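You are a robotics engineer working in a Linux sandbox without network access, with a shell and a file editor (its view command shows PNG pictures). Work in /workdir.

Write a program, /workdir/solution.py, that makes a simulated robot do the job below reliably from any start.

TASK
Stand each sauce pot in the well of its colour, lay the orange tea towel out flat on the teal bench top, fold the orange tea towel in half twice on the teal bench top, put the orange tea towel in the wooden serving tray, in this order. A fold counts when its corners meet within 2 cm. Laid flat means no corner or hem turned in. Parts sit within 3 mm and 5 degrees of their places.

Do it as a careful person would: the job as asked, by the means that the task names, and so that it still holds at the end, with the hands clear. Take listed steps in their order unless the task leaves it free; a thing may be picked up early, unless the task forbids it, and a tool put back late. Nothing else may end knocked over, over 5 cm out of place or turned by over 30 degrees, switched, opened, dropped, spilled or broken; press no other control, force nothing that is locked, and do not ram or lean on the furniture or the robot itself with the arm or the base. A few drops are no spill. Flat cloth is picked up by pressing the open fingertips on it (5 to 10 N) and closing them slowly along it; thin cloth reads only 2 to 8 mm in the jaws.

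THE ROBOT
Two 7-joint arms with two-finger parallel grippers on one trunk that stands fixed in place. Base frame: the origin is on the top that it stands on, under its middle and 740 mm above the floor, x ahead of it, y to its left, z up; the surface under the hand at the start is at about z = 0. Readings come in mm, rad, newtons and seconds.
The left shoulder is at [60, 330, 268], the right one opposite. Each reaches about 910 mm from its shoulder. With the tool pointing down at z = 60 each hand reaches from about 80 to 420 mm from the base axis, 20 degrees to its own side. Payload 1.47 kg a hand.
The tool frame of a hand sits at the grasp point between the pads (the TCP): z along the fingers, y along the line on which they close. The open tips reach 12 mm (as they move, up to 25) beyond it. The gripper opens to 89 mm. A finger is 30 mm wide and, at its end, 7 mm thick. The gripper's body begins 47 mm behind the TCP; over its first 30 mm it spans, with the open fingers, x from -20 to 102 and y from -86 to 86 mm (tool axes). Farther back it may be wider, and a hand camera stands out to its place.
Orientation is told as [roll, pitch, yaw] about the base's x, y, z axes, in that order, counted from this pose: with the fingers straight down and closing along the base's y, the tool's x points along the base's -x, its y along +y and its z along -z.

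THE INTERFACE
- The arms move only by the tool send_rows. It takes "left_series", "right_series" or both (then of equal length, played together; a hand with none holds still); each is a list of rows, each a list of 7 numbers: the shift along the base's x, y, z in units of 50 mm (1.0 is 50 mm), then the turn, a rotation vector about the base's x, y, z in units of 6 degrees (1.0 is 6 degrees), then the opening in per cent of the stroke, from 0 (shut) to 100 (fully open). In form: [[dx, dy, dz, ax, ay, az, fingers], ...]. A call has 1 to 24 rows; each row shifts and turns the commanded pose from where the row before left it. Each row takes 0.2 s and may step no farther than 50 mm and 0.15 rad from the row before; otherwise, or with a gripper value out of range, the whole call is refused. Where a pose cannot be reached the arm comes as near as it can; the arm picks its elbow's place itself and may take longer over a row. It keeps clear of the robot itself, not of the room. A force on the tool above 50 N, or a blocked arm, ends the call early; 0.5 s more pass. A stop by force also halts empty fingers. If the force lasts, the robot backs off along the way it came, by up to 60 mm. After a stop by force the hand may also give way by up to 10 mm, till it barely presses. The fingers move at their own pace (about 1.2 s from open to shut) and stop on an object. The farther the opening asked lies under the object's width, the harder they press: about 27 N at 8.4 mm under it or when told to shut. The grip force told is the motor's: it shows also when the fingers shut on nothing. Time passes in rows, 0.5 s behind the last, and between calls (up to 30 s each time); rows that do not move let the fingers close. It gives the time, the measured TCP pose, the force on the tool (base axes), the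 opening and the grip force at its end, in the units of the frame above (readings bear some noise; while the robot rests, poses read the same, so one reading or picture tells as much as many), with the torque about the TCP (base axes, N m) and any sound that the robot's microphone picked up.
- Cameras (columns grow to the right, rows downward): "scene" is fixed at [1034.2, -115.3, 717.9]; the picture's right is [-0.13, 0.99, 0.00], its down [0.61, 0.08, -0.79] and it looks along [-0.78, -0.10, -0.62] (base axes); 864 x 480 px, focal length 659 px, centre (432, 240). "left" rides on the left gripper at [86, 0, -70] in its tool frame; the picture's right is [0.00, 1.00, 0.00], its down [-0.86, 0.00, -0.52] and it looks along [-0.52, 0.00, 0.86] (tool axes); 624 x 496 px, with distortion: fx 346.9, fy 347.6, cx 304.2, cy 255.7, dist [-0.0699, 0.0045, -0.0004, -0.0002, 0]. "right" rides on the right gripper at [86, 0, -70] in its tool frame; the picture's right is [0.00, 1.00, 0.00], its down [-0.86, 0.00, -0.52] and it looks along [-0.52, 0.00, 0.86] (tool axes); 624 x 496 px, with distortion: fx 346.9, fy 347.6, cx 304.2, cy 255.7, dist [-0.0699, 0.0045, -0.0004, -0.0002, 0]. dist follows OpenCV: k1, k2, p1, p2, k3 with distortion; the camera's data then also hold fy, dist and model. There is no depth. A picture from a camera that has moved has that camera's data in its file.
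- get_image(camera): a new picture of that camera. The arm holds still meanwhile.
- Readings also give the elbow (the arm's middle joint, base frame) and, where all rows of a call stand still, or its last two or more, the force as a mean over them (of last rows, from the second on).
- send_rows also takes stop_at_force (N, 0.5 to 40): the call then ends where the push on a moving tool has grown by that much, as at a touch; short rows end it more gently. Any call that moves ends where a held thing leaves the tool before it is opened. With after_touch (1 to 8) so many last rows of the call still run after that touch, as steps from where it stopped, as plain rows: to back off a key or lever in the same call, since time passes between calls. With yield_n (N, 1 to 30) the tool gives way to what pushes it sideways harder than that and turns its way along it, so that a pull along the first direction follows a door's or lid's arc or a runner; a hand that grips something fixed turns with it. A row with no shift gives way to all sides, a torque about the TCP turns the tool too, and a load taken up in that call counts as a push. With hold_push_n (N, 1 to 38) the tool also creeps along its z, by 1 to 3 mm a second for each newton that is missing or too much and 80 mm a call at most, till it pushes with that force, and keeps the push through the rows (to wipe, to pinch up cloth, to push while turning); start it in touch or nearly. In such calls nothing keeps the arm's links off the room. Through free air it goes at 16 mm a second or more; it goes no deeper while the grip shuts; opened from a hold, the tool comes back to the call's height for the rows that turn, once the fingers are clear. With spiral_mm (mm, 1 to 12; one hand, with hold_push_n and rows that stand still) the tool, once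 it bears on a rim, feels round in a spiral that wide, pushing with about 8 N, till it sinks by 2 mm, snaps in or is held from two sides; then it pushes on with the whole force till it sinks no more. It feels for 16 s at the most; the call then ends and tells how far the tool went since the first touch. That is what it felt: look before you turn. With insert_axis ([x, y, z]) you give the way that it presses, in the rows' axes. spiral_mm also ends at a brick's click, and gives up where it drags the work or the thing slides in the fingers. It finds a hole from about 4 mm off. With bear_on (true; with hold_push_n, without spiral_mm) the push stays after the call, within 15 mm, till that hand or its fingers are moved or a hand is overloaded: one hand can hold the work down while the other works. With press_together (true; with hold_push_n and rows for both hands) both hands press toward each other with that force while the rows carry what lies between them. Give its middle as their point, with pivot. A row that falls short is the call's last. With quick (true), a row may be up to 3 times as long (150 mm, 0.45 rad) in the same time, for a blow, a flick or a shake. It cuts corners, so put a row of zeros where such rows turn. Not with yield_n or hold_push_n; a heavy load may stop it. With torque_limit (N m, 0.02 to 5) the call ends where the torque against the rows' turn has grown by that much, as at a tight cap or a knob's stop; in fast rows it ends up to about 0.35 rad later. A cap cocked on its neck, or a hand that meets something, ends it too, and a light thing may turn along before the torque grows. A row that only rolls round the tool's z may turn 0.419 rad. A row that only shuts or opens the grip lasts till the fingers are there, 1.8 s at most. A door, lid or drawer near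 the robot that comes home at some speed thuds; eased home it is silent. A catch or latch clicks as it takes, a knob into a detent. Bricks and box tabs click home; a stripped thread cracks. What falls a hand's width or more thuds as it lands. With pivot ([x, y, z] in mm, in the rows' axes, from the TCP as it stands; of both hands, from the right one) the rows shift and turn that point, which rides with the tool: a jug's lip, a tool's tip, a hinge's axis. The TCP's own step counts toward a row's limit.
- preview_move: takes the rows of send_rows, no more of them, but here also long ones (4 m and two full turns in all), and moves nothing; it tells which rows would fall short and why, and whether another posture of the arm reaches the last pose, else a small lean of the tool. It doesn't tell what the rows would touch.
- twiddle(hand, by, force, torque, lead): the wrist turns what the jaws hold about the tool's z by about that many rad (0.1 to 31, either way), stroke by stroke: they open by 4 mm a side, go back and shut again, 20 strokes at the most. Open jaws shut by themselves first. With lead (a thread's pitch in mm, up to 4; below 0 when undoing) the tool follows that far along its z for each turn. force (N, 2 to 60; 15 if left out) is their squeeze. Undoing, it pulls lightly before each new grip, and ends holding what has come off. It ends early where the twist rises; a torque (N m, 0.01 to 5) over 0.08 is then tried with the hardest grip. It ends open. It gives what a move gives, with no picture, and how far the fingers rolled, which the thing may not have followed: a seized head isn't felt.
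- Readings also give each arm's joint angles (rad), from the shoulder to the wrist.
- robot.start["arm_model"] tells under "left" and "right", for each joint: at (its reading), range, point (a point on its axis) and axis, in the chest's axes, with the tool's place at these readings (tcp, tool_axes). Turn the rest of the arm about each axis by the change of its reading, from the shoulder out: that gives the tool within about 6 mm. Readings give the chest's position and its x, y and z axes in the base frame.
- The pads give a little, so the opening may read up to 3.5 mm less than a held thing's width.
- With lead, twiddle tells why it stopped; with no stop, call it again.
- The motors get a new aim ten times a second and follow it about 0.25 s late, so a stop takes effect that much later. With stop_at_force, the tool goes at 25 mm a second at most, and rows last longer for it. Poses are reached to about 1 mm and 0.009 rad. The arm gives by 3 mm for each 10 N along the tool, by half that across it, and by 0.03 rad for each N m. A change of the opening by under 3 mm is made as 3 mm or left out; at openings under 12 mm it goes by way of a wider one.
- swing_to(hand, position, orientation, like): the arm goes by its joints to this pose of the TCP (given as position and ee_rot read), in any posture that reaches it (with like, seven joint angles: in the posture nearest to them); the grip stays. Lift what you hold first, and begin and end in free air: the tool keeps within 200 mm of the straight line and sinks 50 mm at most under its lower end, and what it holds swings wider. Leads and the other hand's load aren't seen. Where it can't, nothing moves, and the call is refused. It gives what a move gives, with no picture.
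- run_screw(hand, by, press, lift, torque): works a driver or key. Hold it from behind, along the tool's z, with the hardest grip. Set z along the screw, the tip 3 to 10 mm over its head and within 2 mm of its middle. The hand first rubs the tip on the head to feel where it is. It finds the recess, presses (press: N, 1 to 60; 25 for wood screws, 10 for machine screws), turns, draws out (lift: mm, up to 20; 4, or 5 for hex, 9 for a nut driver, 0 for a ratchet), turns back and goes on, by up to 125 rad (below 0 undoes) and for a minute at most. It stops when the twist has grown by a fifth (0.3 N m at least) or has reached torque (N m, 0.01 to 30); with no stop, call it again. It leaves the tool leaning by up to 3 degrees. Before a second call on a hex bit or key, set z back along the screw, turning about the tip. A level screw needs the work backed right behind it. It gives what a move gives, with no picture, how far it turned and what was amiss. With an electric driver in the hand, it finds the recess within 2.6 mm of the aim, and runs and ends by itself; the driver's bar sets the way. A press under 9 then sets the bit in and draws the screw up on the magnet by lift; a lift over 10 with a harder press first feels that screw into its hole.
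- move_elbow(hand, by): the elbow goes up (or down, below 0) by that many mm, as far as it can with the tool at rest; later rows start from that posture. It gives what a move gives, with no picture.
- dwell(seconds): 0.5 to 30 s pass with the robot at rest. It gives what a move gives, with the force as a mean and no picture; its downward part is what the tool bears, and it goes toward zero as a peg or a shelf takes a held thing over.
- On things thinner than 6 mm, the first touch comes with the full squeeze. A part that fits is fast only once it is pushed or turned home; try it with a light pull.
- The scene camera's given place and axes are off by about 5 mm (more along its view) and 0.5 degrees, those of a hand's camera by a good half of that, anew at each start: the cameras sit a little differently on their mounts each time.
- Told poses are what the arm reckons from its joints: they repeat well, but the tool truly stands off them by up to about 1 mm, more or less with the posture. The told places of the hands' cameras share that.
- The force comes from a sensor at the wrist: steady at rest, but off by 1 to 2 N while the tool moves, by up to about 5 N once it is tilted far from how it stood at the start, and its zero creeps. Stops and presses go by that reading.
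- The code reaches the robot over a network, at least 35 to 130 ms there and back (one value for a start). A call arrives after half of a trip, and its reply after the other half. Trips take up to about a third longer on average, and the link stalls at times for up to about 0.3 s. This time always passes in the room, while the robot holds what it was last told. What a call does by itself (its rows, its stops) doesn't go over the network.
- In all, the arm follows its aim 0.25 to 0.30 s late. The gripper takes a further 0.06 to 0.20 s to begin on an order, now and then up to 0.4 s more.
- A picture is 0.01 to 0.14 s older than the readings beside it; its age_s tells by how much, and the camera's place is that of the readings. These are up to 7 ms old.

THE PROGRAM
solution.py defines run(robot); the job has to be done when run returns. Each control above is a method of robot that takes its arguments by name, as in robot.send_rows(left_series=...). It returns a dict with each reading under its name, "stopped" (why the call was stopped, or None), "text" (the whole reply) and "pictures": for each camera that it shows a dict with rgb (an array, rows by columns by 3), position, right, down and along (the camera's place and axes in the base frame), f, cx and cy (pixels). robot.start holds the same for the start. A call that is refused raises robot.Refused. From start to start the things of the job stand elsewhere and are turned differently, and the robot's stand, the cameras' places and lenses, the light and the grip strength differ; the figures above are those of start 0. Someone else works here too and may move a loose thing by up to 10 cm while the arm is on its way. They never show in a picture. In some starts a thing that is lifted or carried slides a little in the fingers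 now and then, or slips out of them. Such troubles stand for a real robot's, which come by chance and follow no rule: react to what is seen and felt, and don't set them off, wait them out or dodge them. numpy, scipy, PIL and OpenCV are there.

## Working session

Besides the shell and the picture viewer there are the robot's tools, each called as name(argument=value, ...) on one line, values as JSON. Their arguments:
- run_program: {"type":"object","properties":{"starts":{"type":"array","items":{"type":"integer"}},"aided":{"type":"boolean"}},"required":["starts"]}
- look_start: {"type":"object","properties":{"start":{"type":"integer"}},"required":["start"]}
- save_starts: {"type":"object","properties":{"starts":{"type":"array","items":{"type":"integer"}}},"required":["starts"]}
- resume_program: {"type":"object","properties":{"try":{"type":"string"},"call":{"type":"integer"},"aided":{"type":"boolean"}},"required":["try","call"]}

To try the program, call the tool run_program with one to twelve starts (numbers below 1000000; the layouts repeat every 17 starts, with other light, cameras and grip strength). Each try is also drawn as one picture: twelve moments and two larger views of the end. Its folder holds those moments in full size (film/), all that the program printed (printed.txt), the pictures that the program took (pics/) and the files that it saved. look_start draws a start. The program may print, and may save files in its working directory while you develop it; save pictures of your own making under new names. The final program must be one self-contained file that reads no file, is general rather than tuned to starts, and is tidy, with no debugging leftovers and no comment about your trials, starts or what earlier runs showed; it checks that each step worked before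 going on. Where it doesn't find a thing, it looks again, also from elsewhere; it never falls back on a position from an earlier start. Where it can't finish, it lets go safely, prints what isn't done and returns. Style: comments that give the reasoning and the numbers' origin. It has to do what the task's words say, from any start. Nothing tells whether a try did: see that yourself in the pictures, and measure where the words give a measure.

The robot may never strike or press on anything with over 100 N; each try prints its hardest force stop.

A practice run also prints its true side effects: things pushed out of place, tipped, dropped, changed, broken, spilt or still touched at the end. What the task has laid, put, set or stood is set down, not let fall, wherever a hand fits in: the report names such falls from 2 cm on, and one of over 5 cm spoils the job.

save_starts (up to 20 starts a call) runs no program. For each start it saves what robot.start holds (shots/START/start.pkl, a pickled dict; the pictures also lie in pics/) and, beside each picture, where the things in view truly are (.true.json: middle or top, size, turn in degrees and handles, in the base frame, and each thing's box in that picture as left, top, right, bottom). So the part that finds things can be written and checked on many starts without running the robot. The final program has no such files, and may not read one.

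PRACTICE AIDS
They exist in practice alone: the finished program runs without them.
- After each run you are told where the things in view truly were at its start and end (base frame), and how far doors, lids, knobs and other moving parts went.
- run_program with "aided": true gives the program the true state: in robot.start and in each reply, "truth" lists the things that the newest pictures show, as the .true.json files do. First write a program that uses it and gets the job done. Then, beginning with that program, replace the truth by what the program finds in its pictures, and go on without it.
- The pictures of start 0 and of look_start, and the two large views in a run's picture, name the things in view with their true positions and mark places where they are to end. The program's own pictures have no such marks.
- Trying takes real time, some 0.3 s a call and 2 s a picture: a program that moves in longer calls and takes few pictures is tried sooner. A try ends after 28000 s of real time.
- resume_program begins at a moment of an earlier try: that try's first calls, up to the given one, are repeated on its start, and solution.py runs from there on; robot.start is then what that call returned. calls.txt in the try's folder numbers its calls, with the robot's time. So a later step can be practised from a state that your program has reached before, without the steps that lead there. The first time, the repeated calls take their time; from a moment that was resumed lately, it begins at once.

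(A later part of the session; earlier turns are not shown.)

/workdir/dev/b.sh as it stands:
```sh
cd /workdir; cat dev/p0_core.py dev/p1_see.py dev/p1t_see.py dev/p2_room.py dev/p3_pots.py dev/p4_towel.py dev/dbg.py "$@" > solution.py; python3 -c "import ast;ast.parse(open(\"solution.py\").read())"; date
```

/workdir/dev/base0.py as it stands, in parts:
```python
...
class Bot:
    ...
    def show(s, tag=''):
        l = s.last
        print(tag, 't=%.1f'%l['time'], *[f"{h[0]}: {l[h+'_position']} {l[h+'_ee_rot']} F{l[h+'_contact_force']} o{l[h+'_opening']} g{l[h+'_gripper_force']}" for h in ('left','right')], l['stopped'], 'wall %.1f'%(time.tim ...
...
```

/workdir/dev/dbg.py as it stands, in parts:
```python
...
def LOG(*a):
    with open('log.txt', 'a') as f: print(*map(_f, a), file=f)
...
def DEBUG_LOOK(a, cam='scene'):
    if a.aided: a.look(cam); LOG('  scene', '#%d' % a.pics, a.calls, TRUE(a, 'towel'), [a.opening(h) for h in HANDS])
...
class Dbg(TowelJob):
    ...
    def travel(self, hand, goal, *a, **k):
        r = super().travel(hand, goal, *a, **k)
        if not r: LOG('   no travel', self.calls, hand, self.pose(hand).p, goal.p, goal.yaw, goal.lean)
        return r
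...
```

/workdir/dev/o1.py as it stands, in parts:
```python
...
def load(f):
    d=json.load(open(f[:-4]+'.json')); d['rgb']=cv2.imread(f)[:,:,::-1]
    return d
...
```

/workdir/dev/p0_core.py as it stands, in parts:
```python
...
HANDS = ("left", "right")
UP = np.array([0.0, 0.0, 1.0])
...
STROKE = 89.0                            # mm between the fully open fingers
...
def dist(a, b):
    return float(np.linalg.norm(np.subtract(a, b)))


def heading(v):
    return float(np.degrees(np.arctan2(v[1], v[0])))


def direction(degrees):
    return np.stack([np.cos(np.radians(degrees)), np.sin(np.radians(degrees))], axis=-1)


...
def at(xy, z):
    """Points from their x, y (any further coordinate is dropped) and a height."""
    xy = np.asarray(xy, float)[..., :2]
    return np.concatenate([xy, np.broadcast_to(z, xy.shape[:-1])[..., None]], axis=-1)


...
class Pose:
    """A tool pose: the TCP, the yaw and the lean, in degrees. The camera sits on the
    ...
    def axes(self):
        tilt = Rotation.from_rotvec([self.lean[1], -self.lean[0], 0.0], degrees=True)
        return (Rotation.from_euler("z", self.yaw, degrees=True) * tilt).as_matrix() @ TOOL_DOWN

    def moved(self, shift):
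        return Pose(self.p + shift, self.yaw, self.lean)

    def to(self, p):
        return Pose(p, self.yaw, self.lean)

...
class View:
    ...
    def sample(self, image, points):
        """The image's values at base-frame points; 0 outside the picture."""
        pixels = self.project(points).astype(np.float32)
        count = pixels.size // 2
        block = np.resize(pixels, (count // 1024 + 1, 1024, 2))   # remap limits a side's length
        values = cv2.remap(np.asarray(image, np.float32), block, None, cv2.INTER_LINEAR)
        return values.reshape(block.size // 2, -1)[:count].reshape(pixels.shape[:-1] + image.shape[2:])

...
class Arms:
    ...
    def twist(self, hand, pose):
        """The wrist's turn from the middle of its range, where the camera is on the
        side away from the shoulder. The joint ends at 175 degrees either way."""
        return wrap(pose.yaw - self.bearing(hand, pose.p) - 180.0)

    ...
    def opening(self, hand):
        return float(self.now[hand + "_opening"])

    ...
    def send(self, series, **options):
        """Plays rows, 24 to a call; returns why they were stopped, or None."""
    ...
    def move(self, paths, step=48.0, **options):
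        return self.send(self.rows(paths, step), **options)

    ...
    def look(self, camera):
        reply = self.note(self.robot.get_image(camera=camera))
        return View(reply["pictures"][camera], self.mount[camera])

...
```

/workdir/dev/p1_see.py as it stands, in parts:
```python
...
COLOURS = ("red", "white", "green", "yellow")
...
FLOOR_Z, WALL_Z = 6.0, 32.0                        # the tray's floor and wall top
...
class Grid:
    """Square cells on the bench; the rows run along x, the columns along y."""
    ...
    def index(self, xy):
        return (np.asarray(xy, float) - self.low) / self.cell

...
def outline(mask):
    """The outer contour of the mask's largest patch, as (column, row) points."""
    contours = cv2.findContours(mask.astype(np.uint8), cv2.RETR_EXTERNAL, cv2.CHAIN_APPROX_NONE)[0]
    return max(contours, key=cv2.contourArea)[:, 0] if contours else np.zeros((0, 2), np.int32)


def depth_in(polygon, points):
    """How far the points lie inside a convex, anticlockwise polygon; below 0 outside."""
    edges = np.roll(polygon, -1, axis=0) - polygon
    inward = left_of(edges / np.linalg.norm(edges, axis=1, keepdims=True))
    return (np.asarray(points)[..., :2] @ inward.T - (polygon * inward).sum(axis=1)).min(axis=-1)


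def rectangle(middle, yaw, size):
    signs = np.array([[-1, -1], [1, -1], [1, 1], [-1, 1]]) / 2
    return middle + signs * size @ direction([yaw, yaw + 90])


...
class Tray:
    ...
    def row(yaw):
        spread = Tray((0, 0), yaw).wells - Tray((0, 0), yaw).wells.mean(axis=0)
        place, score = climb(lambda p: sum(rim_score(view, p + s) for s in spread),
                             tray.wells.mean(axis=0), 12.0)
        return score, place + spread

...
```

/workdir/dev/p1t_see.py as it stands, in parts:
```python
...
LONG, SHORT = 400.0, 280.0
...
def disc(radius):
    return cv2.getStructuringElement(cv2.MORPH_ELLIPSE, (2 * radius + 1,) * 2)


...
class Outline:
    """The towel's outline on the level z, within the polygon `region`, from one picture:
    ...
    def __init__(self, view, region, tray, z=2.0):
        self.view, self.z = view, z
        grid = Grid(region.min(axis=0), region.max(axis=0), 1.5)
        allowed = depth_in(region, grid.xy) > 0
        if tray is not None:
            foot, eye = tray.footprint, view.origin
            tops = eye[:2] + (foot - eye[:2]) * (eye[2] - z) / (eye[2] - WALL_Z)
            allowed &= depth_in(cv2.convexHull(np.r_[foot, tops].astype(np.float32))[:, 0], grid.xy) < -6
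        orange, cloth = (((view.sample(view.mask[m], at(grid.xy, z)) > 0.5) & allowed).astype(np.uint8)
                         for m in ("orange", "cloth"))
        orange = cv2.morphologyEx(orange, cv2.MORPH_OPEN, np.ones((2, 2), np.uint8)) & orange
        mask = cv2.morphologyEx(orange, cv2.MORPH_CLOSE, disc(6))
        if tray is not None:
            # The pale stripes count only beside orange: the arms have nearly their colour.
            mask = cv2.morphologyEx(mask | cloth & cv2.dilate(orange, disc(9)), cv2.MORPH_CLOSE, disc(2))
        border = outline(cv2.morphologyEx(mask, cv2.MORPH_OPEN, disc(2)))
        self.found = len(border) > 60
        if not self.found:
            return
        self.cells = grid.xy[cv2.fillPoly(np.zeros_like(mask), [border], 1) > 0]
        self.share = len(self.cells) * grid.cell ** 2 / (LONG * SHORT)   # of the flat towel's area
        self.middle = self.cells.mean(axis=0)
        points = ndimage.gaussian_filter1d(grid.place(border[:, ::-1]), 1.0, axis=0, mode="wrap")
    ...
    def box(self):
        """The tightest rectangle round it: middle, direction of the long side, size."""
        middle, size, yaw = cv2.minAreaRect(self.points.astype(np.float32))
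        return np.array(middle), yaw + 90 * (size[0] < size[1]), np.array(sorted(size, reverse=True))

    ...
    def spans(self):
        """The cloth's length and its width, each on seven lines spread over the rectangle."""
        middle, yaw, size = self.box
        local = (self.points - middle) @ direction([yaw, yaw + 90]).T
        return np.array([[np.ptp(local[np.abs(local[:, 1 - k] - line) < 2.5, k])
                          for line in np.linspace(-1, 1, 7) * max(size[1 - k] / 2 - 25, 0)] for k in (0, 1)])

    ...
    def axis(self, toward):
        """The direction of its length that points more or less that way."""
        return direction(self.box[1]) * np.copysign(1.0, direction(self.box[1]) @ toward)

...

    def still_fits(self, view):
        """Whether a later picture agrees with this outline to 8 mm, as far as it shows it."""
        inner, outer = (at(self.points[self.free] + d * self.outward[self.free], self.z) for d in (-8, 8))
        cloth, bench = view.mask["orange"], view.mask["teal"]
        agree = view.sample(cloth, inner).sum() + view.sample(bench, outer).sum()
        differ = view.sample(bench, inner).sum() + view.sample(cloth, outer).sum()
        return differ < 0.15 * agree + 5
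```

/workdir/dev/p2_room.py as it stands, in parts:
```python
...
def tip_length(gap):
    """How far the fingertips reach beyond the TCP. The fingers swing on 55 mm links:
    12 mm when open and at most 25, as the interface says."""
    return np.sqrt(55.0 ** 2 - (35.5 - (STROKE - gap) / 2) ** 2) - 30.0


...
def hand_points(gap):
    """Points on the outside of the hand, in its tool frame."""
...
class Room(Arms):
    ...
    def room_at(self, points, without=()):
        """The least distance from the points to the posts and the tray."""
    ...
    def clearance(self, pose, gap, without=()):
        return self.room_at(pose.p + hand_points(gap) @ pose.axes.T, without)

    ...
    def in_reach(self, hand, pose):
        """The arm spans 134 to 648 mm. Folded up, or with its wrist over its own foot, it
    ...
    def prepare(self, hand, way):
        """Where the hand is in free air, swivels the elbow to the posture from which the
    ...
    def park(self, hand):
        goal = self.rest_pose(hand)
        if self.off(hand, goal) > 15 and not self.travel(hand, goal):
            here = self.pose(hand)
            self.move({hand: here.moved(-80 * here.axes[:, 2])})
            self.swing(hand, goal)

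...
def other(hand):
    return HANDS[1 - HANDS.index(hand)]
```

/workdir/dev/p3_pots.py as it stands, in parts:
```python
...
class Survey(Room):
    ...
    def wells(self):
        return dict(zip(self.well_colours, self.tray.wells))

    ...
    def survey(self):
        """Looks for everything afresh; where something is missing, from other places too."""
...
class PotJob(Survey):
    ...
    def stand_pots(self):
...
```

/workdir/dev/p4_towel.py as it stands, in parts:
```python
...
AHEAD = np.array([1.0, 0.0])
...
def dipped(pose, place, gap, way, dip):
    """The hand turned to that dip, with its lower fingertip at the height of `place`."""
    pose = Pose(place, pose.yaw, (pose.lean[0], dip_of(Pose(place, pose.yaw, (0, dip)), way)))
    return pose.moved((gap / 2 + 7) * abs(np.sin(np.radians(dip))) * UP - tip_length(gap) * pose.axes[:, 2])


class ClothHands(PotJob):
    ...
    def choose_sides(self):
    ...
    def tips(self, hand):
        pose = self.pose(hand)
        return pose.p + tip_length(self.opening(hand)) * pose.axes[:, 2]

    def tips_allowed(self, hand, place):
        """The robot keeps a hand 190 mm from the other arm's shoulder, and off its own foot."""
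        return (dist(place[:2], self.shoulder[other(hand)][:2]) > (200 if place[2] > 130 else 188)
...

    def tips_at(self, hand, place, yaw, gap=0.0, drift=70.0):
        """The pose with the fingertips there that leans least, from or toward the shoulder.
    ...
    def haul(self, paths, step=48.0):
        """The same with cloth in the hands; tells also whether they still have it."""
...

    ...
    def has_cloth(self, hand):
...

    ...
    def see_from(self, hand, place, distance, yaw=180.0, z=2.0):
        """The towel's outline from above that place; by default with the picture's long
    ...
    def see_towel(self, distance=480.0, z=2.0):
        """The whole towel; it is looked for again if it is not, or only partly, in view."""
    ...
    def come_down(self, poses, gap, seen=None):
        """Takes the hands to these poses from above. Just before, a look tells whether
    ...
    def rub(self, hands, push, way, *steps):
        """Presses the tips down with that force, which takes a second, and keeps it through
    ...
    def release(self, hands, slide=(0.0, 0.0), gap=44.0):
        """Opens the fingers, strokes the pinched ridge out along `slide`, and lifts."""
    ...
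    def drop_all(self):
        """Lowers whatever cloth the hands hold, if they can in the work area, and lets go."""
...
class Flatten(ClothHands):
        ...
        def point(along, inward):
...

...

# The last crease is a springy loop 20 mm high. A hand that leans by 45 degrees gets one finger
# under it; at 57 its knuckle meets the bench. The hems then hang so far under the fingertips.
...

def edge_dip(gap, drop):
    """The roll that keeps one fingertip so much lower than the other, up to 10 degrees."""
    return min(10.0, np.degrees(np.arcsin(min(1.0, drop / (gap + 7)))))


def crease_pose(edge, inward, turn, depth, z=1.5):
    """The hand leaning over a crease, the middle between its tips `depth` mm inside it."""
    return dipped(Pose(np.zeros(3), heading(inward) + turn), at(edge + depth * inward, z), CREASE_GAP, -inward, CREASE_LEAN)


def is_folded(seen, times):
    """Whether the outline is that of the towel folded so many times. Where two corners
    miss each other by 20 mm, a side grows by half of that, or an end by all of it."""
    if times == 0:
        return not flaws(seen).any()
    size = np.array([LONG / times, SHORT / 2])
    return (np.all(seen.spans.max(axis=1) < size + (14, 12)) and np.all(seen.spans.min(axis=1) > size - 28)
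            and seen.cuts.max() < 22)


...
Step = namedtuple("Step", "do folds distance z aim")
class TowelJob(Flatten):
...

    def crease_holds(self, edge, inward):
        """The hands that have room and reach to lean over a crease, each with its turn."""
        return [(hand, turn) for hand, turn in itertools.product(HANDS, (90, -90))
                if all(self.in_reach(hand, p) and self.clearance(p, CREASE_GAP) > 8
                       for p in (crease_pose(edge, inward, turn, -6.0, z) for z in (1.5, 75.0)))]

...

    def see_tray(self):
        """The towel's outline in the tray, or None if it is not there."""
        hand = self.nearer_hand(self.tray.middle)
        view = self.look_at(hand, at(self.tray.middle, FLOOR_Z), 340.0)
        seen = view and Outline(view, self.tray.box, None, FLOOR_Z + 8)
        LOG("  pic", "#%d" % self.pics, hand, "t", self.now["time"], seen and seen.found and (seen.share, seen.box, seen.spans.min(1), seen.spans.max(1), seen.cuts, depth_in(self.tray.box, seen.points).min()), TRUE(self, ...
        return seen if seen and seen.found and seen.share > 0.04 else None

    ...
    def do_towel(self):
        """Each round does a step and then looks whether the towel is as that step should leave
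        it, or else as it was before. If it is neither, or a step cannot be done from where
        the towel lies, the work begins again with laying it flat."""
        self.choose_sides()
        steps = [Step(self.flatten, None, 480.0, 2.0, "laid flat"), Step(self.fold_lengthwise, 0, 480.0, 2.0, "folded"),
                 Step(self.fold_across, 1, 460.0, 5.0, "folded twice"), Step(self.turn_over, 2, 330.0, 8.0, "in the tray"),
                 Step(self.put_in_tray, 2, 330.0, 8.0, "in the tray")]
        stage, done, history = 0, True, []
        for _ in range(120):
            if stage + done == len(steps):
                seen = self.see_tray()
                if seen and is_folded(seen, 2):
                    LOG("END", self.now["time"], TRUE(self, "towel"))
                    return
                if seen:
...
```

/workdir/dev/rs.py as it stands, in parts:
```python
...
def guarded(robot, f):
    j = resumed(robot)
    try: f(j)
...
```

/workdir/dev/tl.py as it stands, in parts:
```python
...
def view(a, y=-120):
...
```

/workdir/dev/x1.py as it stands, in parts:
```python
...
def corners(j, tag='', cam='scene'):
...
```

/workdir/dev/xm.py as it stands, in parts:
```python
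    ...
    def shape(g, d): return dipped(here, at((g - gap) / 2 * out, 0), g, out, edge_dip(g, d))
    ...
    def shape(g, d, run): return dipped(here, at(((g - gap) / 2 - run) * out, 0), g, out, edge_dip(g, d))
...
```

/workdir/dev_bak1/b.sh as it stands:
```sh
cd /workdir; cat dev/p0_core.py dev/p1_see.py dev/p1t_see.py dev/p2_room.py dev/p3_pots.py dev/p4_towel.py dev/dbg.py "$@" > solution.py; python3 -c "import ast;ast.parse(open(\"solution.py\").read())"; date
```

```bash
cd /workdir; cp dev/p4_towel.py dev/old_p4_0800.txt; python3 - <<'EOF'
import re
s=open('dev/p4_towel.py').read()
a=s.index('# The last crease is a springy loop'); b=s.index('def edge_dip')
s=s[:a]+'''# The folded towel's lowest hems lie so far from the outside of its crease. They are slid so far
# over the bench's front edge and taken there; the crease then hangs so far under the fingertips.
HEMS, OVERHANG, HANG = 197.0, 30.0, 178.0
SLIDE_GAP = 76.0

# The fingertips' run from the tray's middle, and their height over its floor, that lay it there.
LANDING = ((-103, HANG + 50), (-103, HANG + 2), (-80, HANG - 12), (-10, 105), (45, 42), (76, 6))


'''+s[b:]
a=s.index('def crease_pose'); b=s.index('def is_folded')
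s=s[:a]+'''def scoop_pose(edge, out, z, gap, turn, lean):
    """The hand leaning back over the bench's front edge, the tip of its lower pad `out` mm
    outside the point `edge` and at the height z."""
    cos, sin = direction(lean)
    return dipped(Pose(np.zeros(3), turn), at(edge + (out - gap / 2 * cos) * AHEAD, z - 7 * sin), gap, AHEAD, lean)


def scoop(edge, turn, lean):
    """Way points that take the lower finger down past the overhanging hems, under them and up,
    while the upper one stays 22 mm over the bench."""
    low = 22.0 - STROKE * np.sin(np.radians(lean))
    return [scoop_pose(edge, out, z, STROKE, turn, lean)
            for out, z in ((OVERHANG + 22, 45), (OVERHANG + 22, low), (16, low), (7, 6))]


'''+s[b:]
s=s.replace('''def is_folded(seen, times):
    """Whether the outline is that of the towel folded so many times. Where two corners
    miss each other by 20 mm, a side grows by half of that, or an end by all of it."""''','''def is_folded(seen, times, hidden=0.0):
    """Whether the outline is that of the towel folded so many times; so much of its length may
    be `hidden`. Where two corners miss each other by 20 mm, a side grows by half of that,
    or an end by all of it."""''')
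s=s.replace("np.all(seen.spans.min(axis=1) > size - 28)","np.all(seen.spans.min(axis=1) > size - (28 + hidden, 28))")
a=s.index('    def crease_holds'); b=s.index('    def see_tray')
s=s[:a]+'''    def packet(self, seen):
        """The folded towel's middle and the heading of its open end, as one vector."""
        self.open_end = seen.axis(self.open_end)
        return np.r_[seen.end(-self.open_end) + HEMS / 2 * self.open_end, heading(self.open_end)]

    def landings(self, hand):
        """The ways in which this hand can lay the hanging towel in the tray, each with a cost.
        A hand that leans along the hems lets the towel hang askew, so that counts threefold."""
        for end, turn in itertools.product((0, 180), (90, -90)):
            way = direction(self.tray.yaw + end)
            poses = [self.tips_at(hand, at(self.tray.middle + run * way, FLOOR_Z + z), heading(way) + turn, drift=10.0)
                     for run, z in LANDING]
            if all(poses) and self.clearance(poses[-1].moved(4 * UP), 16.0) > 0:
                cost = np.mean([3 * abs(p.lean[0]) + abs(p.lean[1]) + abs(self.twist(hand, p)) / 30 for p in poses])
                yield cost, way, poses

    def slide_track(self, start, goal):
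        """Places of the folded towel from start to goal, 10 mm or 4 degrees apart, that keep it
        off the tray and on the bench; else None. It goes over the edge square and last of all."""
        def margins(place):
            frame = rectangle(place[:2], place[2], np.array([LONG, SHORT]) / 2)
            rim = np.concatenate(np.linspace(frame, np.roll(frame, 1, axis=0), 6))
            return self.room_at(at(rim, 5)), depth_in(self.bench, rim).min()

        near = goal - (OVERHANG + 15, 0, 0)
        vias = [[np.r_[(start + near)[:2] / 2 + bulge * AHEAD, part * start[2]], near]
                for bulge in (0, 35, -35, 70) for part in (0.5, 1.0, 0.0)]
        need = np.minimum((10, -OVERHANG - 15), np.array(margins(start)) - 2)
        for via in [[]] if np.all(np.abs(goal - start) < (90, 30, 15)) else vias:
            track = [start]
            for place in via + [goal]:
                count = int(max(dist(place[:2], track[-1][:2]) / 10, abs(place[2] - track[-1][2]) / 4)) + 1
                track += list(np.linspace(track[-1], place, count + 1)[1:])
            if all(np.all(margins(place) > need) for place in track):
                return track
        return None

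    def plan_carry(self, start):
        """The easiest way into the tray: the hand, the point on the bench's front edge where it
        takes the towel, its turn and lean there, and the towel's track to that point."""
        plans = []
        for hand in HANDS:
            landing = min((cost for cost, _, _ in self.landings(hand)), default=None)
            for y in start[1] + np.arange(-600.0, 601.0, 20.0) if landing is not None else ():
                edge = np.array([self.front, y])
                turn = min((90, -90), key=lambda t: abs(self.twist(hand, Pose(at(edge, 0), t))))
                lean = next((lean for lean in LEANS if all(
                    self.in_reach(hand, p) and self.clearance(p, STROKE) > 8 for p in scoop(edge, turn, lean))), None)
                if lean and depth_in(self.bench, edge - 100 * AHEAD) > 85:
                    plans.append((landing - lean / 2 + abs(y - start[1]) / 10, hand, edge, turn, lean))
        for cost, hand, edge, turn, lean in sorted(plans, key=lambda p: p[0]):
            track = self.slide_track(start, np.r_[edge + (OVERHANG - HEMS / 2) * AHEAD, 0.0])
            if track:
                LOG("CARRY", start, cost, hand, edge, turn, lean, len(track), self.now["time"])
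                return hand, edge, turn, lean, track
        return None

    def slide(self, seen, track):
        """Two fingertips that press with 6 N take all four layers along the track. The hand
        that gets farthest does it."""
        plans = []
        for hand, turn, lean in itertools.product(HANDS, (90, -90), (0, -10, 10, -20, 20)):
            poses = []
            for x, y, angle in track:
                pose = Pose(np.zeros(3), angle + turn, (lean, 0))
                pose = pose.to(at((x, y) + 10 * direction(angle), 16) - tip_length(SLIDE_GAP) * pose.axes[:, 2])
                if not (self.tips_allowed(hand, pose.p) and self.clearance(pose, SLIDE_GAP) > 8
                        and all(self.in_reach(hand, pose.moved(z * UP)) for z in (-10, 65))):
                    break
                poses.append(pose)
            if len(poses) > 1:
                ease = len(poses) - abs(lean) / 10 - max(abs(self.twist(hand, p)) for p in poses) / 100
                plans.append((ease, hand, poses))
        if not plans:
            return False
        _, hand, poses = max(plans, key=lambda p: p[0])
        LOG("  slide", hand, poses[0].yaw, poses[0].lean, len(poses), len(track))
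        self.park(other(hand))
        self.gap[hand] = SLIDE_GAP
        if self.travel(hand, poses[0].moved(65 * UP)):
            self.prepare(hand, poses)
        if self.come_down({hand: poses[0]}, SLIDE_GAP, seen) and self.rub([hand], 6.0, AHEAD):
            self.send({hand: [row(a, b, SLIDE_GAP) for a, b in zip(poses, poses[1:])]}, hold_push_n=6.0)
            self.last_seen, self.open_end = track[len(poses) - 1][:2], direction(track[len(poses) - 1][2])
        self.release([hand])
        return True

    def take_hems(self, hand, edge, turn, lean, seen):
        """Takes all four overhanging hems by their faces, which shifts no layer. The lower finger
        stays where it is while the upper one closes on it. Two layers read 2.5 mm at most."""
        way, self.gap[hand] = scoop(edge, turn, lean), STROKE
        if not (self.travel(hand, way[0]) and seen.still_fits(self.look(hand))):
            return False
        self.move({hand: way[1]}, 20.0)
        DEBUG_LOOK(self, hand)
        if not self.move({hand: way[2:]}, 6.0, stop_at_force=10.0):
            DEBUG_LOOK(self, hand)
            gaps = np.linspace(STROKE, 0.0, 12)
            poses = [scoop_pose(edge, 7, 6, gap, turn, lean) for gap in gaps]
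            self.gap[hand] = 0.0
            self.send({hand: [row(a, b, gap) for a, b, gap in zip(poses, poses[1:], gaps[1:])]})
            LOG("  hems", self.opening(hand))
            DEBUG_LOOK(self, hand)
            if self.opening(hand) > 3.0:
                return True
            self.gap[hand] = STROKE
            self.send({hand: [row(a, b, gap) for a, b, gap in zip(poses[::-1], poses[-2::-1], gaps[-2::-1])]})
        self.move({hand: way[1::-1]}, 12.0)
        return False

    def lay_in_tray(self, hand):
        """Peels the towel off the bench, sets its crease down at one end of the tray and its hems
        at the other. Tells whether it got there."""
        edge, yaw = self.tips(hand)[:2], self.pose(hand).yaw
        self.move({hand: self.pose(hand).moved(at(-20 * AHEAD, 50))}, 20.0)
        if not self.haul({hand: [(at(edge - back * AHEAD, z), yaw) for back, z in ((70, 130), (110, HANG + 45))]}, 25.0):
            return False
        DEBUG_LOOK(self)
        _, way, poses = min(self.landings(hand), key=lambda landing: landing[0])
        LOG("  landing", way, [(p.p, self.twist(hand, p), p.lean) for p in poses[::5]], yaw)
        self.load[hand] = np.array(list(itertools.product((-70, 0, 70), (0,), (60, 130, HANG + 20))), float)
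        over = self.travel(hand, poses[0], 25.0) and self.has_cloth(hand)
        self.load[hand] = np.zeros((0, 3))
        DEBUG_LOOK(self)
        if over:
            self.prepare(hand, poses[1:])
        if not over or self.move({hand: poses[1:]}, 14.0):
            return False
        DEBUG_LOOK(self, hand)
        # The finger that is on top of the hems opens, and strokes them out.
        self.gap[hand] = 30.0
        self.move({hand: poses[-1].moved(at(-12 * way, 3))}, 3.0)
        DEBUG_LOOK(self, hand)
        self.release([hand])
        return True

    def put_in_tray(self, seen):
        """Folded, the towel cannot be pinched up: only its upper layers would come. So it is slid
        till its hems hang over the bench's edge, and taken there."""
        self.stand_pots()   # they are looked at once more, and show where the tray is now
        self.heap, self.front = [], self.bench[:, 0].max() - 5
        for _ in range(7):
            plan = self.plan_carry(self.packet(seen))
            if plan is None:
                return False
            hand, edge, turn, lean, track = plan
            if np.any(np.abs(track[-1] - track[0]) > (7, 1, 6)):
                if not self.slide(seen, track):
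                    return False
            elif self.take_hems(hand, edge, turn, lean, seen):
                return self.lay_in_tray(hand)
            self.park(other(hand))
            seen = self.see_from(hand, self.last_seen, 300.0, turn, 8.0) or self.see_towel(330.0, 8.0)
            self.front = seen.bench_edge(self.front)
            LOG("  front", self.front)
            if not is_folded(seen, 2, OVERHANG + 10):
                return False
        return False

'''+s[b:]
s=s.replace('''Step(self.fold_across, 1, 460.0, 5.0, "folded twice"), Step(self.turn_over, 2, 330.0, 8.0, "in the tray"),
                 Step(self.put_in_tray, 2, 330.0, 8.0, "in the tray")]''','''Step(self.fold_across, 1, 460.0, 5.0, "folded twice"), Step(self.put_in_tray, 2, 330.0, 8.0, "in the tray")]''')
s=s.replace("SLIDE_GAP = 76.0\n","SLIDE_GAP, LEANS = 76.0, (40, 35, 30)\n")
open('dev/p4_towel.py','w').write(s)

s=open('dev/p1t_see.py').read()
s=s.replace('''            mask = cv2.morphologyEx(mask | cloth & cv2.dilate(orange, disc(9)), cv2.MORPH_CLOSE, disc(2))''','''            cloth &= depth_in(region, grid.xy) > 10   # and so has the floor
            mask = cv2.morphologyEx(mask | cloth & cv2.dilate(orange, disc(9)), cv2.MORPH_CLOSE, disc(2))''')
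s=s.replace("self.view, self.z = view, z\n","self.view, self.region, self.z = view, region, z\n")
a=s.index('    def still_fits')
s=s[:a]+'''    def bench_edge(self, guess):
        """The x of the bench's front edge beside the towel, or the guess if it does not show.
        The bench's side is teal too, so the camera must not have been beyond the edge."""
        grid = Grid((guess - 25, self.middle[1] - 160), (guess + 25, self.middle[1] + 160), 1.0)
        teal, orange = (self.view.sample(self.view.mask[m], at(grid.xy, 0.0)) for m in ("teal", "orange"))
        shown = self.view.sample(np.ones(self.view.rgb.shape[:2]), at(grid.xy, 0.0)).min(axis=0) > 0.9
        bare = shown & (teal[:8].min(axis=0) > 0.5) & (teal[-8:].max(axis=0) < 0.5) & (orange.max(axis=0) < 0.5)
        if bare.sum() < 40 or self.view.origin[0] > guess - 10:
            return guess
        return grid.xy[0, 0, 0] - 0.5 + float(np.median(teal[:, bare].sum(axis=0)))

    def still_fits(self, view):
        """Whether a later picture agrees with this outline to 10 mm, as far as it shows it. Seen
        aslant, cloth that stands up to 25 mm high covers some bench beyond its outline."""
        keep = self.free & (depth_in(self.region, self.points) > 20)
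        inner, outer = (self.points[keep] + d * self.outward[keep] for d in (-12, 8))
        cloth, bench = view.mask["orange"], view.mask["teal"]
        agree = view.sample(cloth, at(inner, self.z)).sum() + view.sample(bench, at(outer, 0.0)).sum()
        differ = (view.sample(bench, at(inner, self.z)).sum()
                  + np.min([view.sample(cloth, at(outer, z)) for z in (0.0, 25.0)], axis=0).sum())
        return differ < 0.15 * agree + 5
'''
open('dev/p1t_see.py','w').write(s)
EOF
sed -n 14,37p dev/p1_see.py; cat dev/e8.py; sed -n 1,60p dev/mock.py
```

```text
class Grid:
    """Square cells on the bench; the rows run along x, the columns along y."""

    def __init__(self, low, high, cell):
        self.low, self.cell = np.array(low, float), cell
        self.xy = np.stack(np.meshgrid(*(np.arange(a, b, cell) for a, b in zip(low, high)),
                                       indexing="ij"), axis=-1)

    def index(self, xy):
        return (np.asarray(xy, float) - self.low) / self.cell

    def place(self, index):
        return self.low + np.asarray(index, float) * self.cell

    def share(self, views, material, z):
        """For each cell, the share of the views seeing it that show the material."""
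        shown, seen = 0.0, 0.3
        for view in views:
            shown = shown + view.sample(view.mask[material], at(self.xy, z))
            clear = view.mask[material] | ~(view.mask["dark"] | view.mask["white"])
            seen = seen + view.sample(clear, at(self.xy, z))
        return shown / seen


class Fake:
    def __init__(s, mid, size): s.box = (mid, 90., np.array(size))
    axis = Outline.axis
    def end(s, way): return s.box[0] + way * s.box[2][0] / 2
def run(robot):
    j = Dbg(robot); j.aided = False; j.survey(); j.well_colours = list(COLOURS); j.pots = {c: (w, FLOOR_Z) for c, w in j.wells.items()}
    j.choose_sides(); j.stand_pots = lambda: None; j.come_down = lambda *a: False; j.start_afresh = lambda s: None
    j.fold_across(Fake(j.middle, (396, 140)))
    for f, mid, o in ((j.turn_over, j.middle - 100 * j.side, -j.side), (j.put_in_tray, j.middle - 27 * j.side, j.side)):
        j.open_end = o
        try: f(Fake(mid, (202, 145)))
        except GiveUp as e: LOG(e)
    os = __import__('os'); os.system("grep -E '^(area|FOLD|LAY|  poses|no hand)' log.txt")
"""Crude kinematic stand-in for the robot: only for catching programming errors."""
import sys, pickle, json, numpy as np, cv2, runpy, os
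from scipy.spatial.transform import Rotation as Rot
G = runpy.run_path('/workdir/solution.py'); View=G['View']; at=G['at']; direction=G['direction']; rectangle=G['rectangle']
R0=np.diag([-1.,1,-1])
COL={'red':(195,85,77),'white':(238,238,228),'green':(108,160,95),'yellow':(220,183,80)}
SAID=set()
def once(*a):
    if (a[0],a[1]//15) not in SAID: SAID.add((a[0],a[1]//15)); print(*a)
class Cloth:
    def __init__(s,c,k):
        s.n=(16,11); U=np.stack(np.meshgrid(np.linspace(-199,199,16),np.linspace(-134,134,11),indexing='ij'),-1).reshape(-1,2); s.U=U
        a=k*1.1; W=U@direction([a*57,a*57+90]); s.X=at(c+np.c_[50*np.sin(W[:,0]/70)+.1*W[:,1],90*np.sin(W[:,1]/90)+.1*W[:,0]],1.)
        if os.environ.get('FLAT'): s.X=at(np.array([355,-340.])+U[:,::-1]*(1.04,1),1.)
        s.D=np.linalg.norm(U[:,None]-U,axis=2); s.I,s.J=np.nonzero(np.triu(s.D<40,1)); s.L=s.D[s.I,s.J]; s.pin={}
    def step(s,tips):
        if not s.pin and s.X[:,2].max()<3: return
        X=s.X; N=len(X)
        for _ in range(8):
            X[:,2]=np.maximum(X[:,2]-12,1)
            for it in range(8):
                d=X[s.J]-X[s.I]; l=np.linalg.norm(d,axis=1)+1e-6; e=(l-s.L)/l; air=(X[s.I,2]>3)|(X[s.J,2]>3); c=(np.where(e>0,e,np.maximum(e,-1)*.5*air))[:,None]*d*.22
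                w=np.where(X[:,2]>3,1,.5)
                for k in range(3): X[:,k]+=w*(np.bincount(s.I,c[:,k],N)-np.bincount(s.J,c[:,k],N))
                for h,(i,o) in s.pin.items():
                    d=X-tips[h]; l=np.linalg.norm(d,axis=1)+1e-6; X[:]=tips[h]+d*np.minimum(1,s.D[i]/l)[:,None]
                for h,(i,o) in s.pin.items(): X[i]=tips[h]
                X[:,2]=np.maximum(X[:,2],1)
    def taut(s,tips):
        return len(s.pin)==2 and np.linalg.norm(tips['left']-tips['right'])>s.D[s.pin['left'][0],s.pin['right'][0]]
class Robot:
    class Refused(Exception): pass
    def __init__(s,k):
        s.start=pickle.load(open(f'/workdir/shots/{k}/start.pkl','rb')); s.t=0; s.calls=0
        T={x['name']:x for x in json.load(open(f'/workdir/shots/{k}/pics/000_scene.true.json'))['things']}
        s.p={h:np.array(s.start[h+'_position']) for h in('left','right')}; s.R={h:R0.copy() for h in s.p}; s.g={h:89. for h in s.p}
        s.pots={c:at(T[n+' sauce pot']['centre'],0) for c,n in zip(COL,('chilli','garlic','mint','mango'))}
        s.tray=G['Tray'](T['serving tray']['top'][:2],T['serving tray']['yaw']+90); s.held={}
        s.bench=rectangle(np.array(T.get('teal bench top',{'top':{5:[150,150],7:[200,-100]}.get(k%17,[180,50])})['top'][:2]),0,np.array([690,1290]))
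        s.ch={h:G['Chain'](s.start['arm_model'][h],np.array(s.start['chest position'])) for h in s.p}; s.q={h:np.array(s.start[h+'_joint angles']) for h in s.p}; s.rear=0; s.swings=0
        s.cloth=Cloth(np.array(T['orange tea towel']['centre'][:2]),k)
    def reply(s,stopped=None):
        r={'stopped':stopped,'text':'every row is in reach','time':s.t,'pictures':{},'truth':[{'name':'towel','own_corners':s.cloth.X[[0,10,165,175]].round().tolist()}]}; s.calls+=1
        for h in s.p:
            y=330 if h=='left' else -330
            tw=G['wrap'](G['Pose'].of(s.p[h],s.R[h]).yaw-G['heading'](s.p[h][:2]-[60,y])-180)
            r.update({h+'_position':s.p[h].round(1).tolist(),h+'_ee_rot':Rot.from_matrix(s.R[h]@R0).as_euler('xyz').tolist(),h+'_opening':s.g[h],h+'_contact_force':[0,0,0],h+'_mean force':[0,0,0],h+'_gripper_force':0,h+'_elbow':s.ch[h].state(s.q[h])[0][3].tolist(),h+'_joint angles':s.q[h].tolist()})
        return r
    def send_rows(s,left_series=None,right_series=None,**k):
        json.dumps([left_series,right_series,k])
        if left_series and right_series: assert len(left_series)==len(right_series)
        for n in range(len(left_series or right_series)):
            for h,rows in (('left',left_series),('right',right_series)):
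                if rows is None: continue
                assert 1<=len(rows)<=24
                r=rows[n]
                q=3 if k.get('quick') else 1
                assert np.linalg.norm(r[:3])<=q and np.radians(6*np.linalg.norm(r[3:6]))<=.15*q and 0<=r[6]<=100,r
                s.p[h]=s.p[h]+50*np.array(r[:3]); s.R[h]=Rot.from_rotvec(6*np.array(r[3:6]),degrees=True).as_matrix()@s.R[h]
                s.q[h]=s.ch[h].solve(s.q[h],s.p[h],s.R[h])[0]; P,A,t,_=s.ch[h].state(s.q[h]); s.rear=min(s.rear,G['elbow_rear'](P[3,0],A[3,0]))
```

```bash
cd /workdir; cat > dev/e8.py <<'EOF'
class Fake:
    def __init__(s, mid, size): s.box = (mid, 90., np.array(size))
    axis = Outline.axis
    def end(s, way): return s.box[0] + way * s.box[2][0] / 2
def run(robot):
    j = Dbg(robot); j.aided = False; j.survey(); j.well_colours = list(COLOURS); j.pots = {c: (w, FLOOR_Z) for c, w in j.wells.items()}
    j.choose_sides(); j.stand_pots = lambda: None; j.come_down = lambda *a: False; j.start_afresh = lambda s: None
    j.open_end = -j.side; j.front = j.bench[:, 0].max() - 5
    seen = Fake(j.middle - 100 * j.side, (202, 145))
    for h in HANDS: LOG('LAND', h, [(c, heading(w)) for c, w, p in j.landings(h)])
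    plan = j.plan_carry(j.packet(seen))
    if plan: j.slide(seen, plan[-1])
    else: LOG('CARRY none')
    os = __import__('os'); os.system("grep -E '^(area|LAND|CARRY|  slide)' log.txt")
EOF
sh dev/b.sh dev/e8.py; export OMP_NUM_THREADS=1; for k in 0 1 2 3 4 5 6 7 8 9 10 11 12 13 14 15 16; do echo "== $k"; M=a python3 dev/mock.py $k 2>&1 | tail -7 | grep -v "^area\|^calls" | cut -c1-150; done
```

```text
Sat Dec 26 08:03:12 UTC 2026
== 0
LAND left ()
LAND right ()
CARRY none
0 t=10 14 swings 2 rear -113 0; CARRY none;  [188.7, 494.4, 294.3, 232.8]
== 1
LAND left ()
LAND right ()
CARRY none
1 t=10 14 swings 2 rear -113 0; CARRY none;  [512.8, 337.8, 245.6, 198.2]
== 2
LAND left ()
LAND right ()
CARRY none
2 t=10 14 swings 2 rear -113 0; CARRY none;  [598.7, 442.3, 403.7, 161.4]
== 3
LAND left ()
LAND right ()
CARRY none
3 t=10 14 swings 2 rear -113 0; CARRY none;  [884.0, 621.2, 474.2, 300.6]
== 4
LAND left ()
LAND right ()
CARRY none
4 t=10 14 swings 2 rear -113 0; CARRY none;  [575.8, 720.6, 477.3, 818.4]
== 5
LAND left ()
LAND right ()
CARRY none
5 t=10 14 swings 2 rear -113 0; CARRY none;  [508.2, 306.7, 513.3, 103.9]
== 6
LAND left ()
LAND right ()
CARRY none
6 t=10 14 swings 2 rear -113 0; CARRY none;  [270.1, 143.5, 285.5, 587.7]
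== 7
LAND left ()
LAND right ()
CARRY none
7 t=10 14 swings 2 rear -113 0; CARRY none;  [190.8, 664.7, 234.7, 445.6]
== 8
LAND left ()
LAND right ()
CARRY none
8 t=10 14 swings 2 rear -113 0; CARRY none;  [1005.8, 706.2, 471.3, 681.2]
== 9
LAND left ()
LAND right ()
CARRY none
9 t=10 14 swings 2 rear -113 0; CARRY none;  [462.8, 324.0, 218.1, 269.1]
== 10
LAND left ()
LAND right ()
CARRY none
10 t=10 14 swings 2 rear -113 0; CARRY none;  [750.3, 519.4, 735.3, 741.9]
== 11
LAND left ()
LAND right ()
CARRY none
11 t=10 14 swings 2 rear -113 0; CARRY none;  [468.9, 486.2, 376.9, 311.4]
== 12
LAND left ()
LAND right ()
CARRY none
12 t=10 14 swings 2 rear -113 0; CARRY none;  [576.2, 384.6, 355.8, 628.7]
== 13
LAND left ()
LAND right ()
CARRY none
13 t=10 14 swings 2 rear -113 0; CARRY none;  [601.4, 669.2, 399.3, 267.4]
== 14
LAND left ()
LAND right ()
CARRY none
14 t=10 14 swings 2 rear -113 0; CARRY none;  [714.4, 400.8, 426.9, 849.3]
== 15
LAND left ()
LAND right ()
CARRY none
15 t=10 14 swings 2 rear -113 0; CARRY none;  [798.9, 613.8, 688.5, 468.6]
== 16
LAND left ()
LAND right ()
CARRY none
16 t=10 14 swings 2 rear -113 0; CARRY none;  [590.6, 371.9, 375.3, 204.9]
```

```bash
cd /workdir; python3 - <<'EOF'
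s=open('dev/p4_towel.py').read()
s=s.replace('''            if all(poses) and self.clearance(poses[-1].moved(4 * UP), 16.0) > 0:
                cost''','''            if not all(poses):
                continue
            points = poses[-1].p + hand_points(16.0) @ poses[-1].axes.T
            if self.room_at(points[(depth_in(self.tray.box, points) < 10) | (points[:, 2] > WALL_Z + 4)]) > 3:
                cost''')
open('dev/p4_towel.py','w').write(s)
EOF
sh dev/b.sh dev/e8.py; export OMP_NUM_THREADS=1; for k in 0 1 2 3 4 5 6 7 8 9 10 11 12 13 14 15 16; do echo "== $k" $(M=a python3 dev/mock.py $k 2>&1 | tail -7 | grep -v "^area\|swings" | cut -c1-150); done
```

```text
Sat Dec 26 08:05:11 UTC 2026
== 0 LAND left ((0.344 -123) (0.604 57)) LAND right ((3.13 -123) (2.87 -123) (2.85 57) (3.15 57)) CARRY [381,-302,90] -17.2 right [539,-302] -90 40 30 10.4 slide right 180 [0.0,0.0] 30 30
== 1 LAND left ((23.5 -74) (17.2 106)) LAND right () CARRY [366,-146,90] 20.2 left [539,34] 90 30 30 10.4 slide left 180 [0.0,0.0] 30 30
== 2 LAND left ((25.8 -41) (24.8 -41) (5 139) (5.75 139)) LAND right ((0.414 139)) CARRY [351,-232,90] -19.6 right [539,-232] -90 40 30 10.4 slide right 180 [0.0,0.0] 30 30
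== 3 LAND left ((17.2 -83) (23.5 97)) LAND right ((23.4 97) (25.1 97)) CARRY [351,-256,90] 3.38 right [539,-256] -90 40 30 10.4 slide right 180 [0.0,0.0] 30 30
== 4 LAND left ((0.894 61) (0.652 -119)) LAND right ((2.68 61) (3.32 61) (3.28 -119) (2.72 -119)) CARRY [381,-302,90] -17.3 right [539,-302] -90 40 30 10.4 slide right 180 [0.0,0.0] 30 30
== 5 LAND left ((13 -94) (27.3 86)) LAND right ((43 -94) (42.1 -94) (23.9 86) (24.9 86)) CARRY [344,-38,90] -2.51 left [491,-18] 90 35 30 10.4 slide left 180 [0.0,0.0] 30 30
== 6 LAND left ((4.62 -117) (0.501 63)) LAND right ((3.66 -117) (3.75 -117) (3.05 63) (2.95 63)) CARRY [351,-232,90] -17 right [539,-232] -90 40 30 10.4 slide right 180 [0.0,0.0] 30 30
== 7 LAND left ((3.95 166) (2.05 166) (1.91 -14) (4.09 -14)) LAND right ((0.899 166) (0.689 -14)) CARRY [351,-256,90] -19.3 right [539,-256] -90 40 30 10.4 slide right 180 [0.0,0.0] 30 30
== 8 LAND left ((38.1 71) (38.1 -109)) LAND right ((3.03 71) (2.97 71) (7.13 -109) (7.19 -109)) CARRY [351,-256,90] -17 right [539,-256] -90 40 30 10.4 slide right 180 [0.0,0.0] 30 30
== 9 LAND left ((34.1 -43) (5.32 137)) LAND right () CARRY [366,-146,90] 8.32 left [539,34] 90 30 30 10.4 slide left 180 [0.0,0.0] 30 30
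== 10 LAND left ((46.1 -11) (48 -11) (16.1 169) (14.6 169)) LAND right () CARRY none
== 11 LAND left ((3.72 176) (6.25 176) (26.9 -4) (23.9 -4)) LAND right () CARRY [366,100,90] -13.8 left [539,100] 90 35 30 10.4 slide left 180 [0.0,0.0] 30 30
== 12 LAND left ((0.944 89) (4.75 -91)) LAND right ((2.01 89) (3.99 89) (8.15 -91) (6.36 -91)) CARRY [314,-162,90] -18 right [491,-162] -90 40 30 10.4 slide left 180 [0.0,0.0] 30 30
== 13 LAND left ((40.8 -91) (38.6 -91) (10.7 89) (12.4 89)) LAND right () CARRY [314,-228,90] 13.7 left [491,-48] 90 30 39 10.4 slide left 180 [0.0,0.0] 39 39
== 14 LAND left ((2.46 116) (3.54 116) (7.85 -64) (6.57 -64)) LAND right ((0.895 116) (1.1 -64)) CARRY [351,-256,90] -19.1 right [539,-256] -90 40 30 10.4 slide right 180 [0.0,0.0] 30 30
== 15 LAND left ((15.3 108) (33.5 -72)) LAND right ((3.33 108) (6.07 108) (49.5 -72) (47 -72)) CARRY [351,-232,90] -16.7 right [539,-232] -90 40 30 10.4 slide right 180 [0.0,0.0] 30 30
== 16 LAND left ((29.1 -93) (13.2 87)) LAND right ((7.14 -93) (5.95 -93) (2.35 87) (3.65 87)) CARRY [351,-232,90] -17.7 right [539,-232] -90 40 30 10.4 slide right 180 [0.0,0.0] 30 30
```

```bash
cd /workdir; cat dev/xm2.py > dev/x1.py; cat >> dev/x1.py <<'EOF'
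def exp(j):
    j.stand_pots = lambda: None
    j.last_seen = np.array([350., -143.]); j.open_end = Y
    seen = j.see_towel(330., 8.)
    LOG('result', j.put_in_tray(seen))
    j.drop_all(); j.see_tray(); corners(j, 'end')
def run(robot): guarded(robot, exp)
EOF
python3 dev/rs.py dev/x1.py 059_start35:554.7
```

```text
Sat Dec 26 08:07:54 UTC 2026
059_start35 ['348', '554.7', 's', 'get_image']
```

resume_program(try="059_start35", call=348, aided=true)

```text
start 35: the program ran to its end; ended at 621 s after 44 calls; force stops 0; side effects: none; picture: runs/065_start35/film.png
truly, at the start (base frame, mm): wooden serving tray middle [299.0, 352.0, 16.0], turned -164.0 degrees; chilli sauce pot middle [142.0, -191.0, 30.0], turned -109.0 degrees; garlic sauce pot middle [49.0, 97.0, 30.0], turned -7.0 degrees; mint sauce pot middle [134.0, 53.0, 30.0], turned 180.0 degrees; mango sauce pot middle [367.0, 42.0, 30.0], turned 150.0 degrees; orange tea towel middle [406.0, -228.0, 25.0], its own corners [[474.0, -292.0, 16.0], [384.0, -271.0, 1.0], [428.0, -193.0, 27.0], [475.0, -288.0, 44.0]], 19% lying open; teal bench top top [200.0, 100.0, 0.0], turned 90.0 degrees; serving tray top [290.0, 381.0, 6.0], turned -164.0 degrees
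truly, at the end (base frame, mm): wooden serving tray middle [299.0, 351.0, 16.0], turned -164.0 degrees; chilli sauce pot middle [403.0, 251.0, 36.0], turned 38.0 degrees; garlic sauce pot middle [358.0, 238.0, 36.0], turned -22.0 degrees; mint sauce pot middle [311.0, 224.0, 36.0], turned -129.0 degrees; mango sauce pot middle [264.0, 211.0, 36.0], turned -161.0 degrees; orange tea towel middle [287.0, 394.0, 11.0], its own corners [[325.0, 493.0, 7.0], [333.0, 499.0, 20.0], [328.0, 506.0, 13.0], [330.0, 494.0, 7.0]], 26% lying open; teal bench top top [200.0, 100.0, 0.0], turned 90.0 degrees; serving tray top [290.0, 381.0, 6.0], turned -164.0 degrees
```

```bash
cd /workdir; cut -c1-260 runs/065_start35/log.txt; cat dev/rp.py | head -30
```

```text
area 1 [365,-248] 19.6 0.109
  pic #1 right t 558 (0.252 ([351,-143] 91.4 [206,146]) [199,138] [206,143] [5.5,5.5,1.3,2.6] 1) {26 [[413,-50,1],[415,-58,16],[414,-41,3],[417,-56,2]] 0.26}
CARRY [351,-148,91] 22.2 left [551,52] 90 30 30 558
  slide left 181 [0.0,0.0] 30 30
  pic #3 left t 581 (0.211 ([469,58] 180 [174,145]) [171,135] [174,144] [1.9,0.4,5.5,2.0] 0.754) {26 [[573,-10,-12],[571,-14,7],[584,-11,-10],[569,-14,-6]] 0.26}
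  front 550
CARRY [482,58,0] 2.24 left [550,58] 90 30 2 581
  scene #5 21 {26 [[573,-10,-12],[571,-14,7],[584,-11,-10],[569,-14,-6]] 0.26} (88.3 88.8)
  scene #6 23 {30 [[570,1,-12],[568,-13,18],[584,-8,13],[566,-4,-6]] 0.25} (88.3 88.8)
  hems 5.1
  scene #7 25 {31 [[580,-4,-3],[581,-9,23],[588,-7,18],[575,-9,-3]] 0.24} (5.1 88.8)
  scene #8 28 {252 [[493,20,222],[430,-9,245],[465,-9,250],[488,18,219]] 0.08} (4.1 88.8)
  landing [-0.29,0.96] (([323,289,258] 25.9 [7.2,-3.5]) ([268,461,36] -15.1 [0.0,0.0])) 90
   swivel left 1.89 0.00294 0.446
   swivel left 1.89 0.00294 0.446
   swivel left 1.89 0.00294 0.446
  scene #9 34 {267 [[364,332,232],[393,302,249],[383,322,253],[366,331,229]] 0.08} (4.1 88.8)
   swivel left 1.79 0.38 0.329
  scene #10 37 {45 [[327,494,15],[338,486,41],[333,492,41],[330,494,14]] 0.24} (4.1 88.8)
  scene #11 39 {44 [[325,493,14],[330,488,40],[327,493,39],[327,493,14]] 0.24} (30 88.8)
result True
  pic #12 left t 620 (0.215 ([283,398] 101 [197,144]) [177,125] [194,138] [1.9,4.9,6.7,2.0] 7.39) {29 [[325,493,7],[333,499,20],[328,506,13],[330,494,7]] 0.26}
C end #13 [[325,493,7],[333,499,20],[328,506,13],[330,494,7]] 29 spread 16.4 (88.8 88.8) 620
import sys,glob; sys.path.insert(0,'/workdir/dev')
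from o1 import *
F=sorted(glob.glob('/workdir/runs/%s/pics/*.png'%sys.argv[1]),key=lambda f:int(f.split('/')[-1].split('_')[0]))
F=[f for f in F if "/000_" not in f][int(__import__("os").environ.get("S",0)):]
I=[int(a) for a in sys.argv[4:]] or range(1,len(F)+1)
ims=[]
for i in I:
    im=cv2.resize(cv2.imread(F[i-1]),None,fx=float(sys.argv[3]),fy=float(sys.argv[3]),interpolation=cv2.INTER_AREA); cv2.putText(im,'#%d'%i,(4,14),0,.5,(0,255,255),1); ims.append(im)
mont('/workdir/v/a.png',ims,int(sys.argv[2]))
```

```bash
cd /workdir; S=1 python3 dev/rp.py 065_start35 3 0.7 3 5 6 7 8 9 10 11 12
```

```text
(no output)
```

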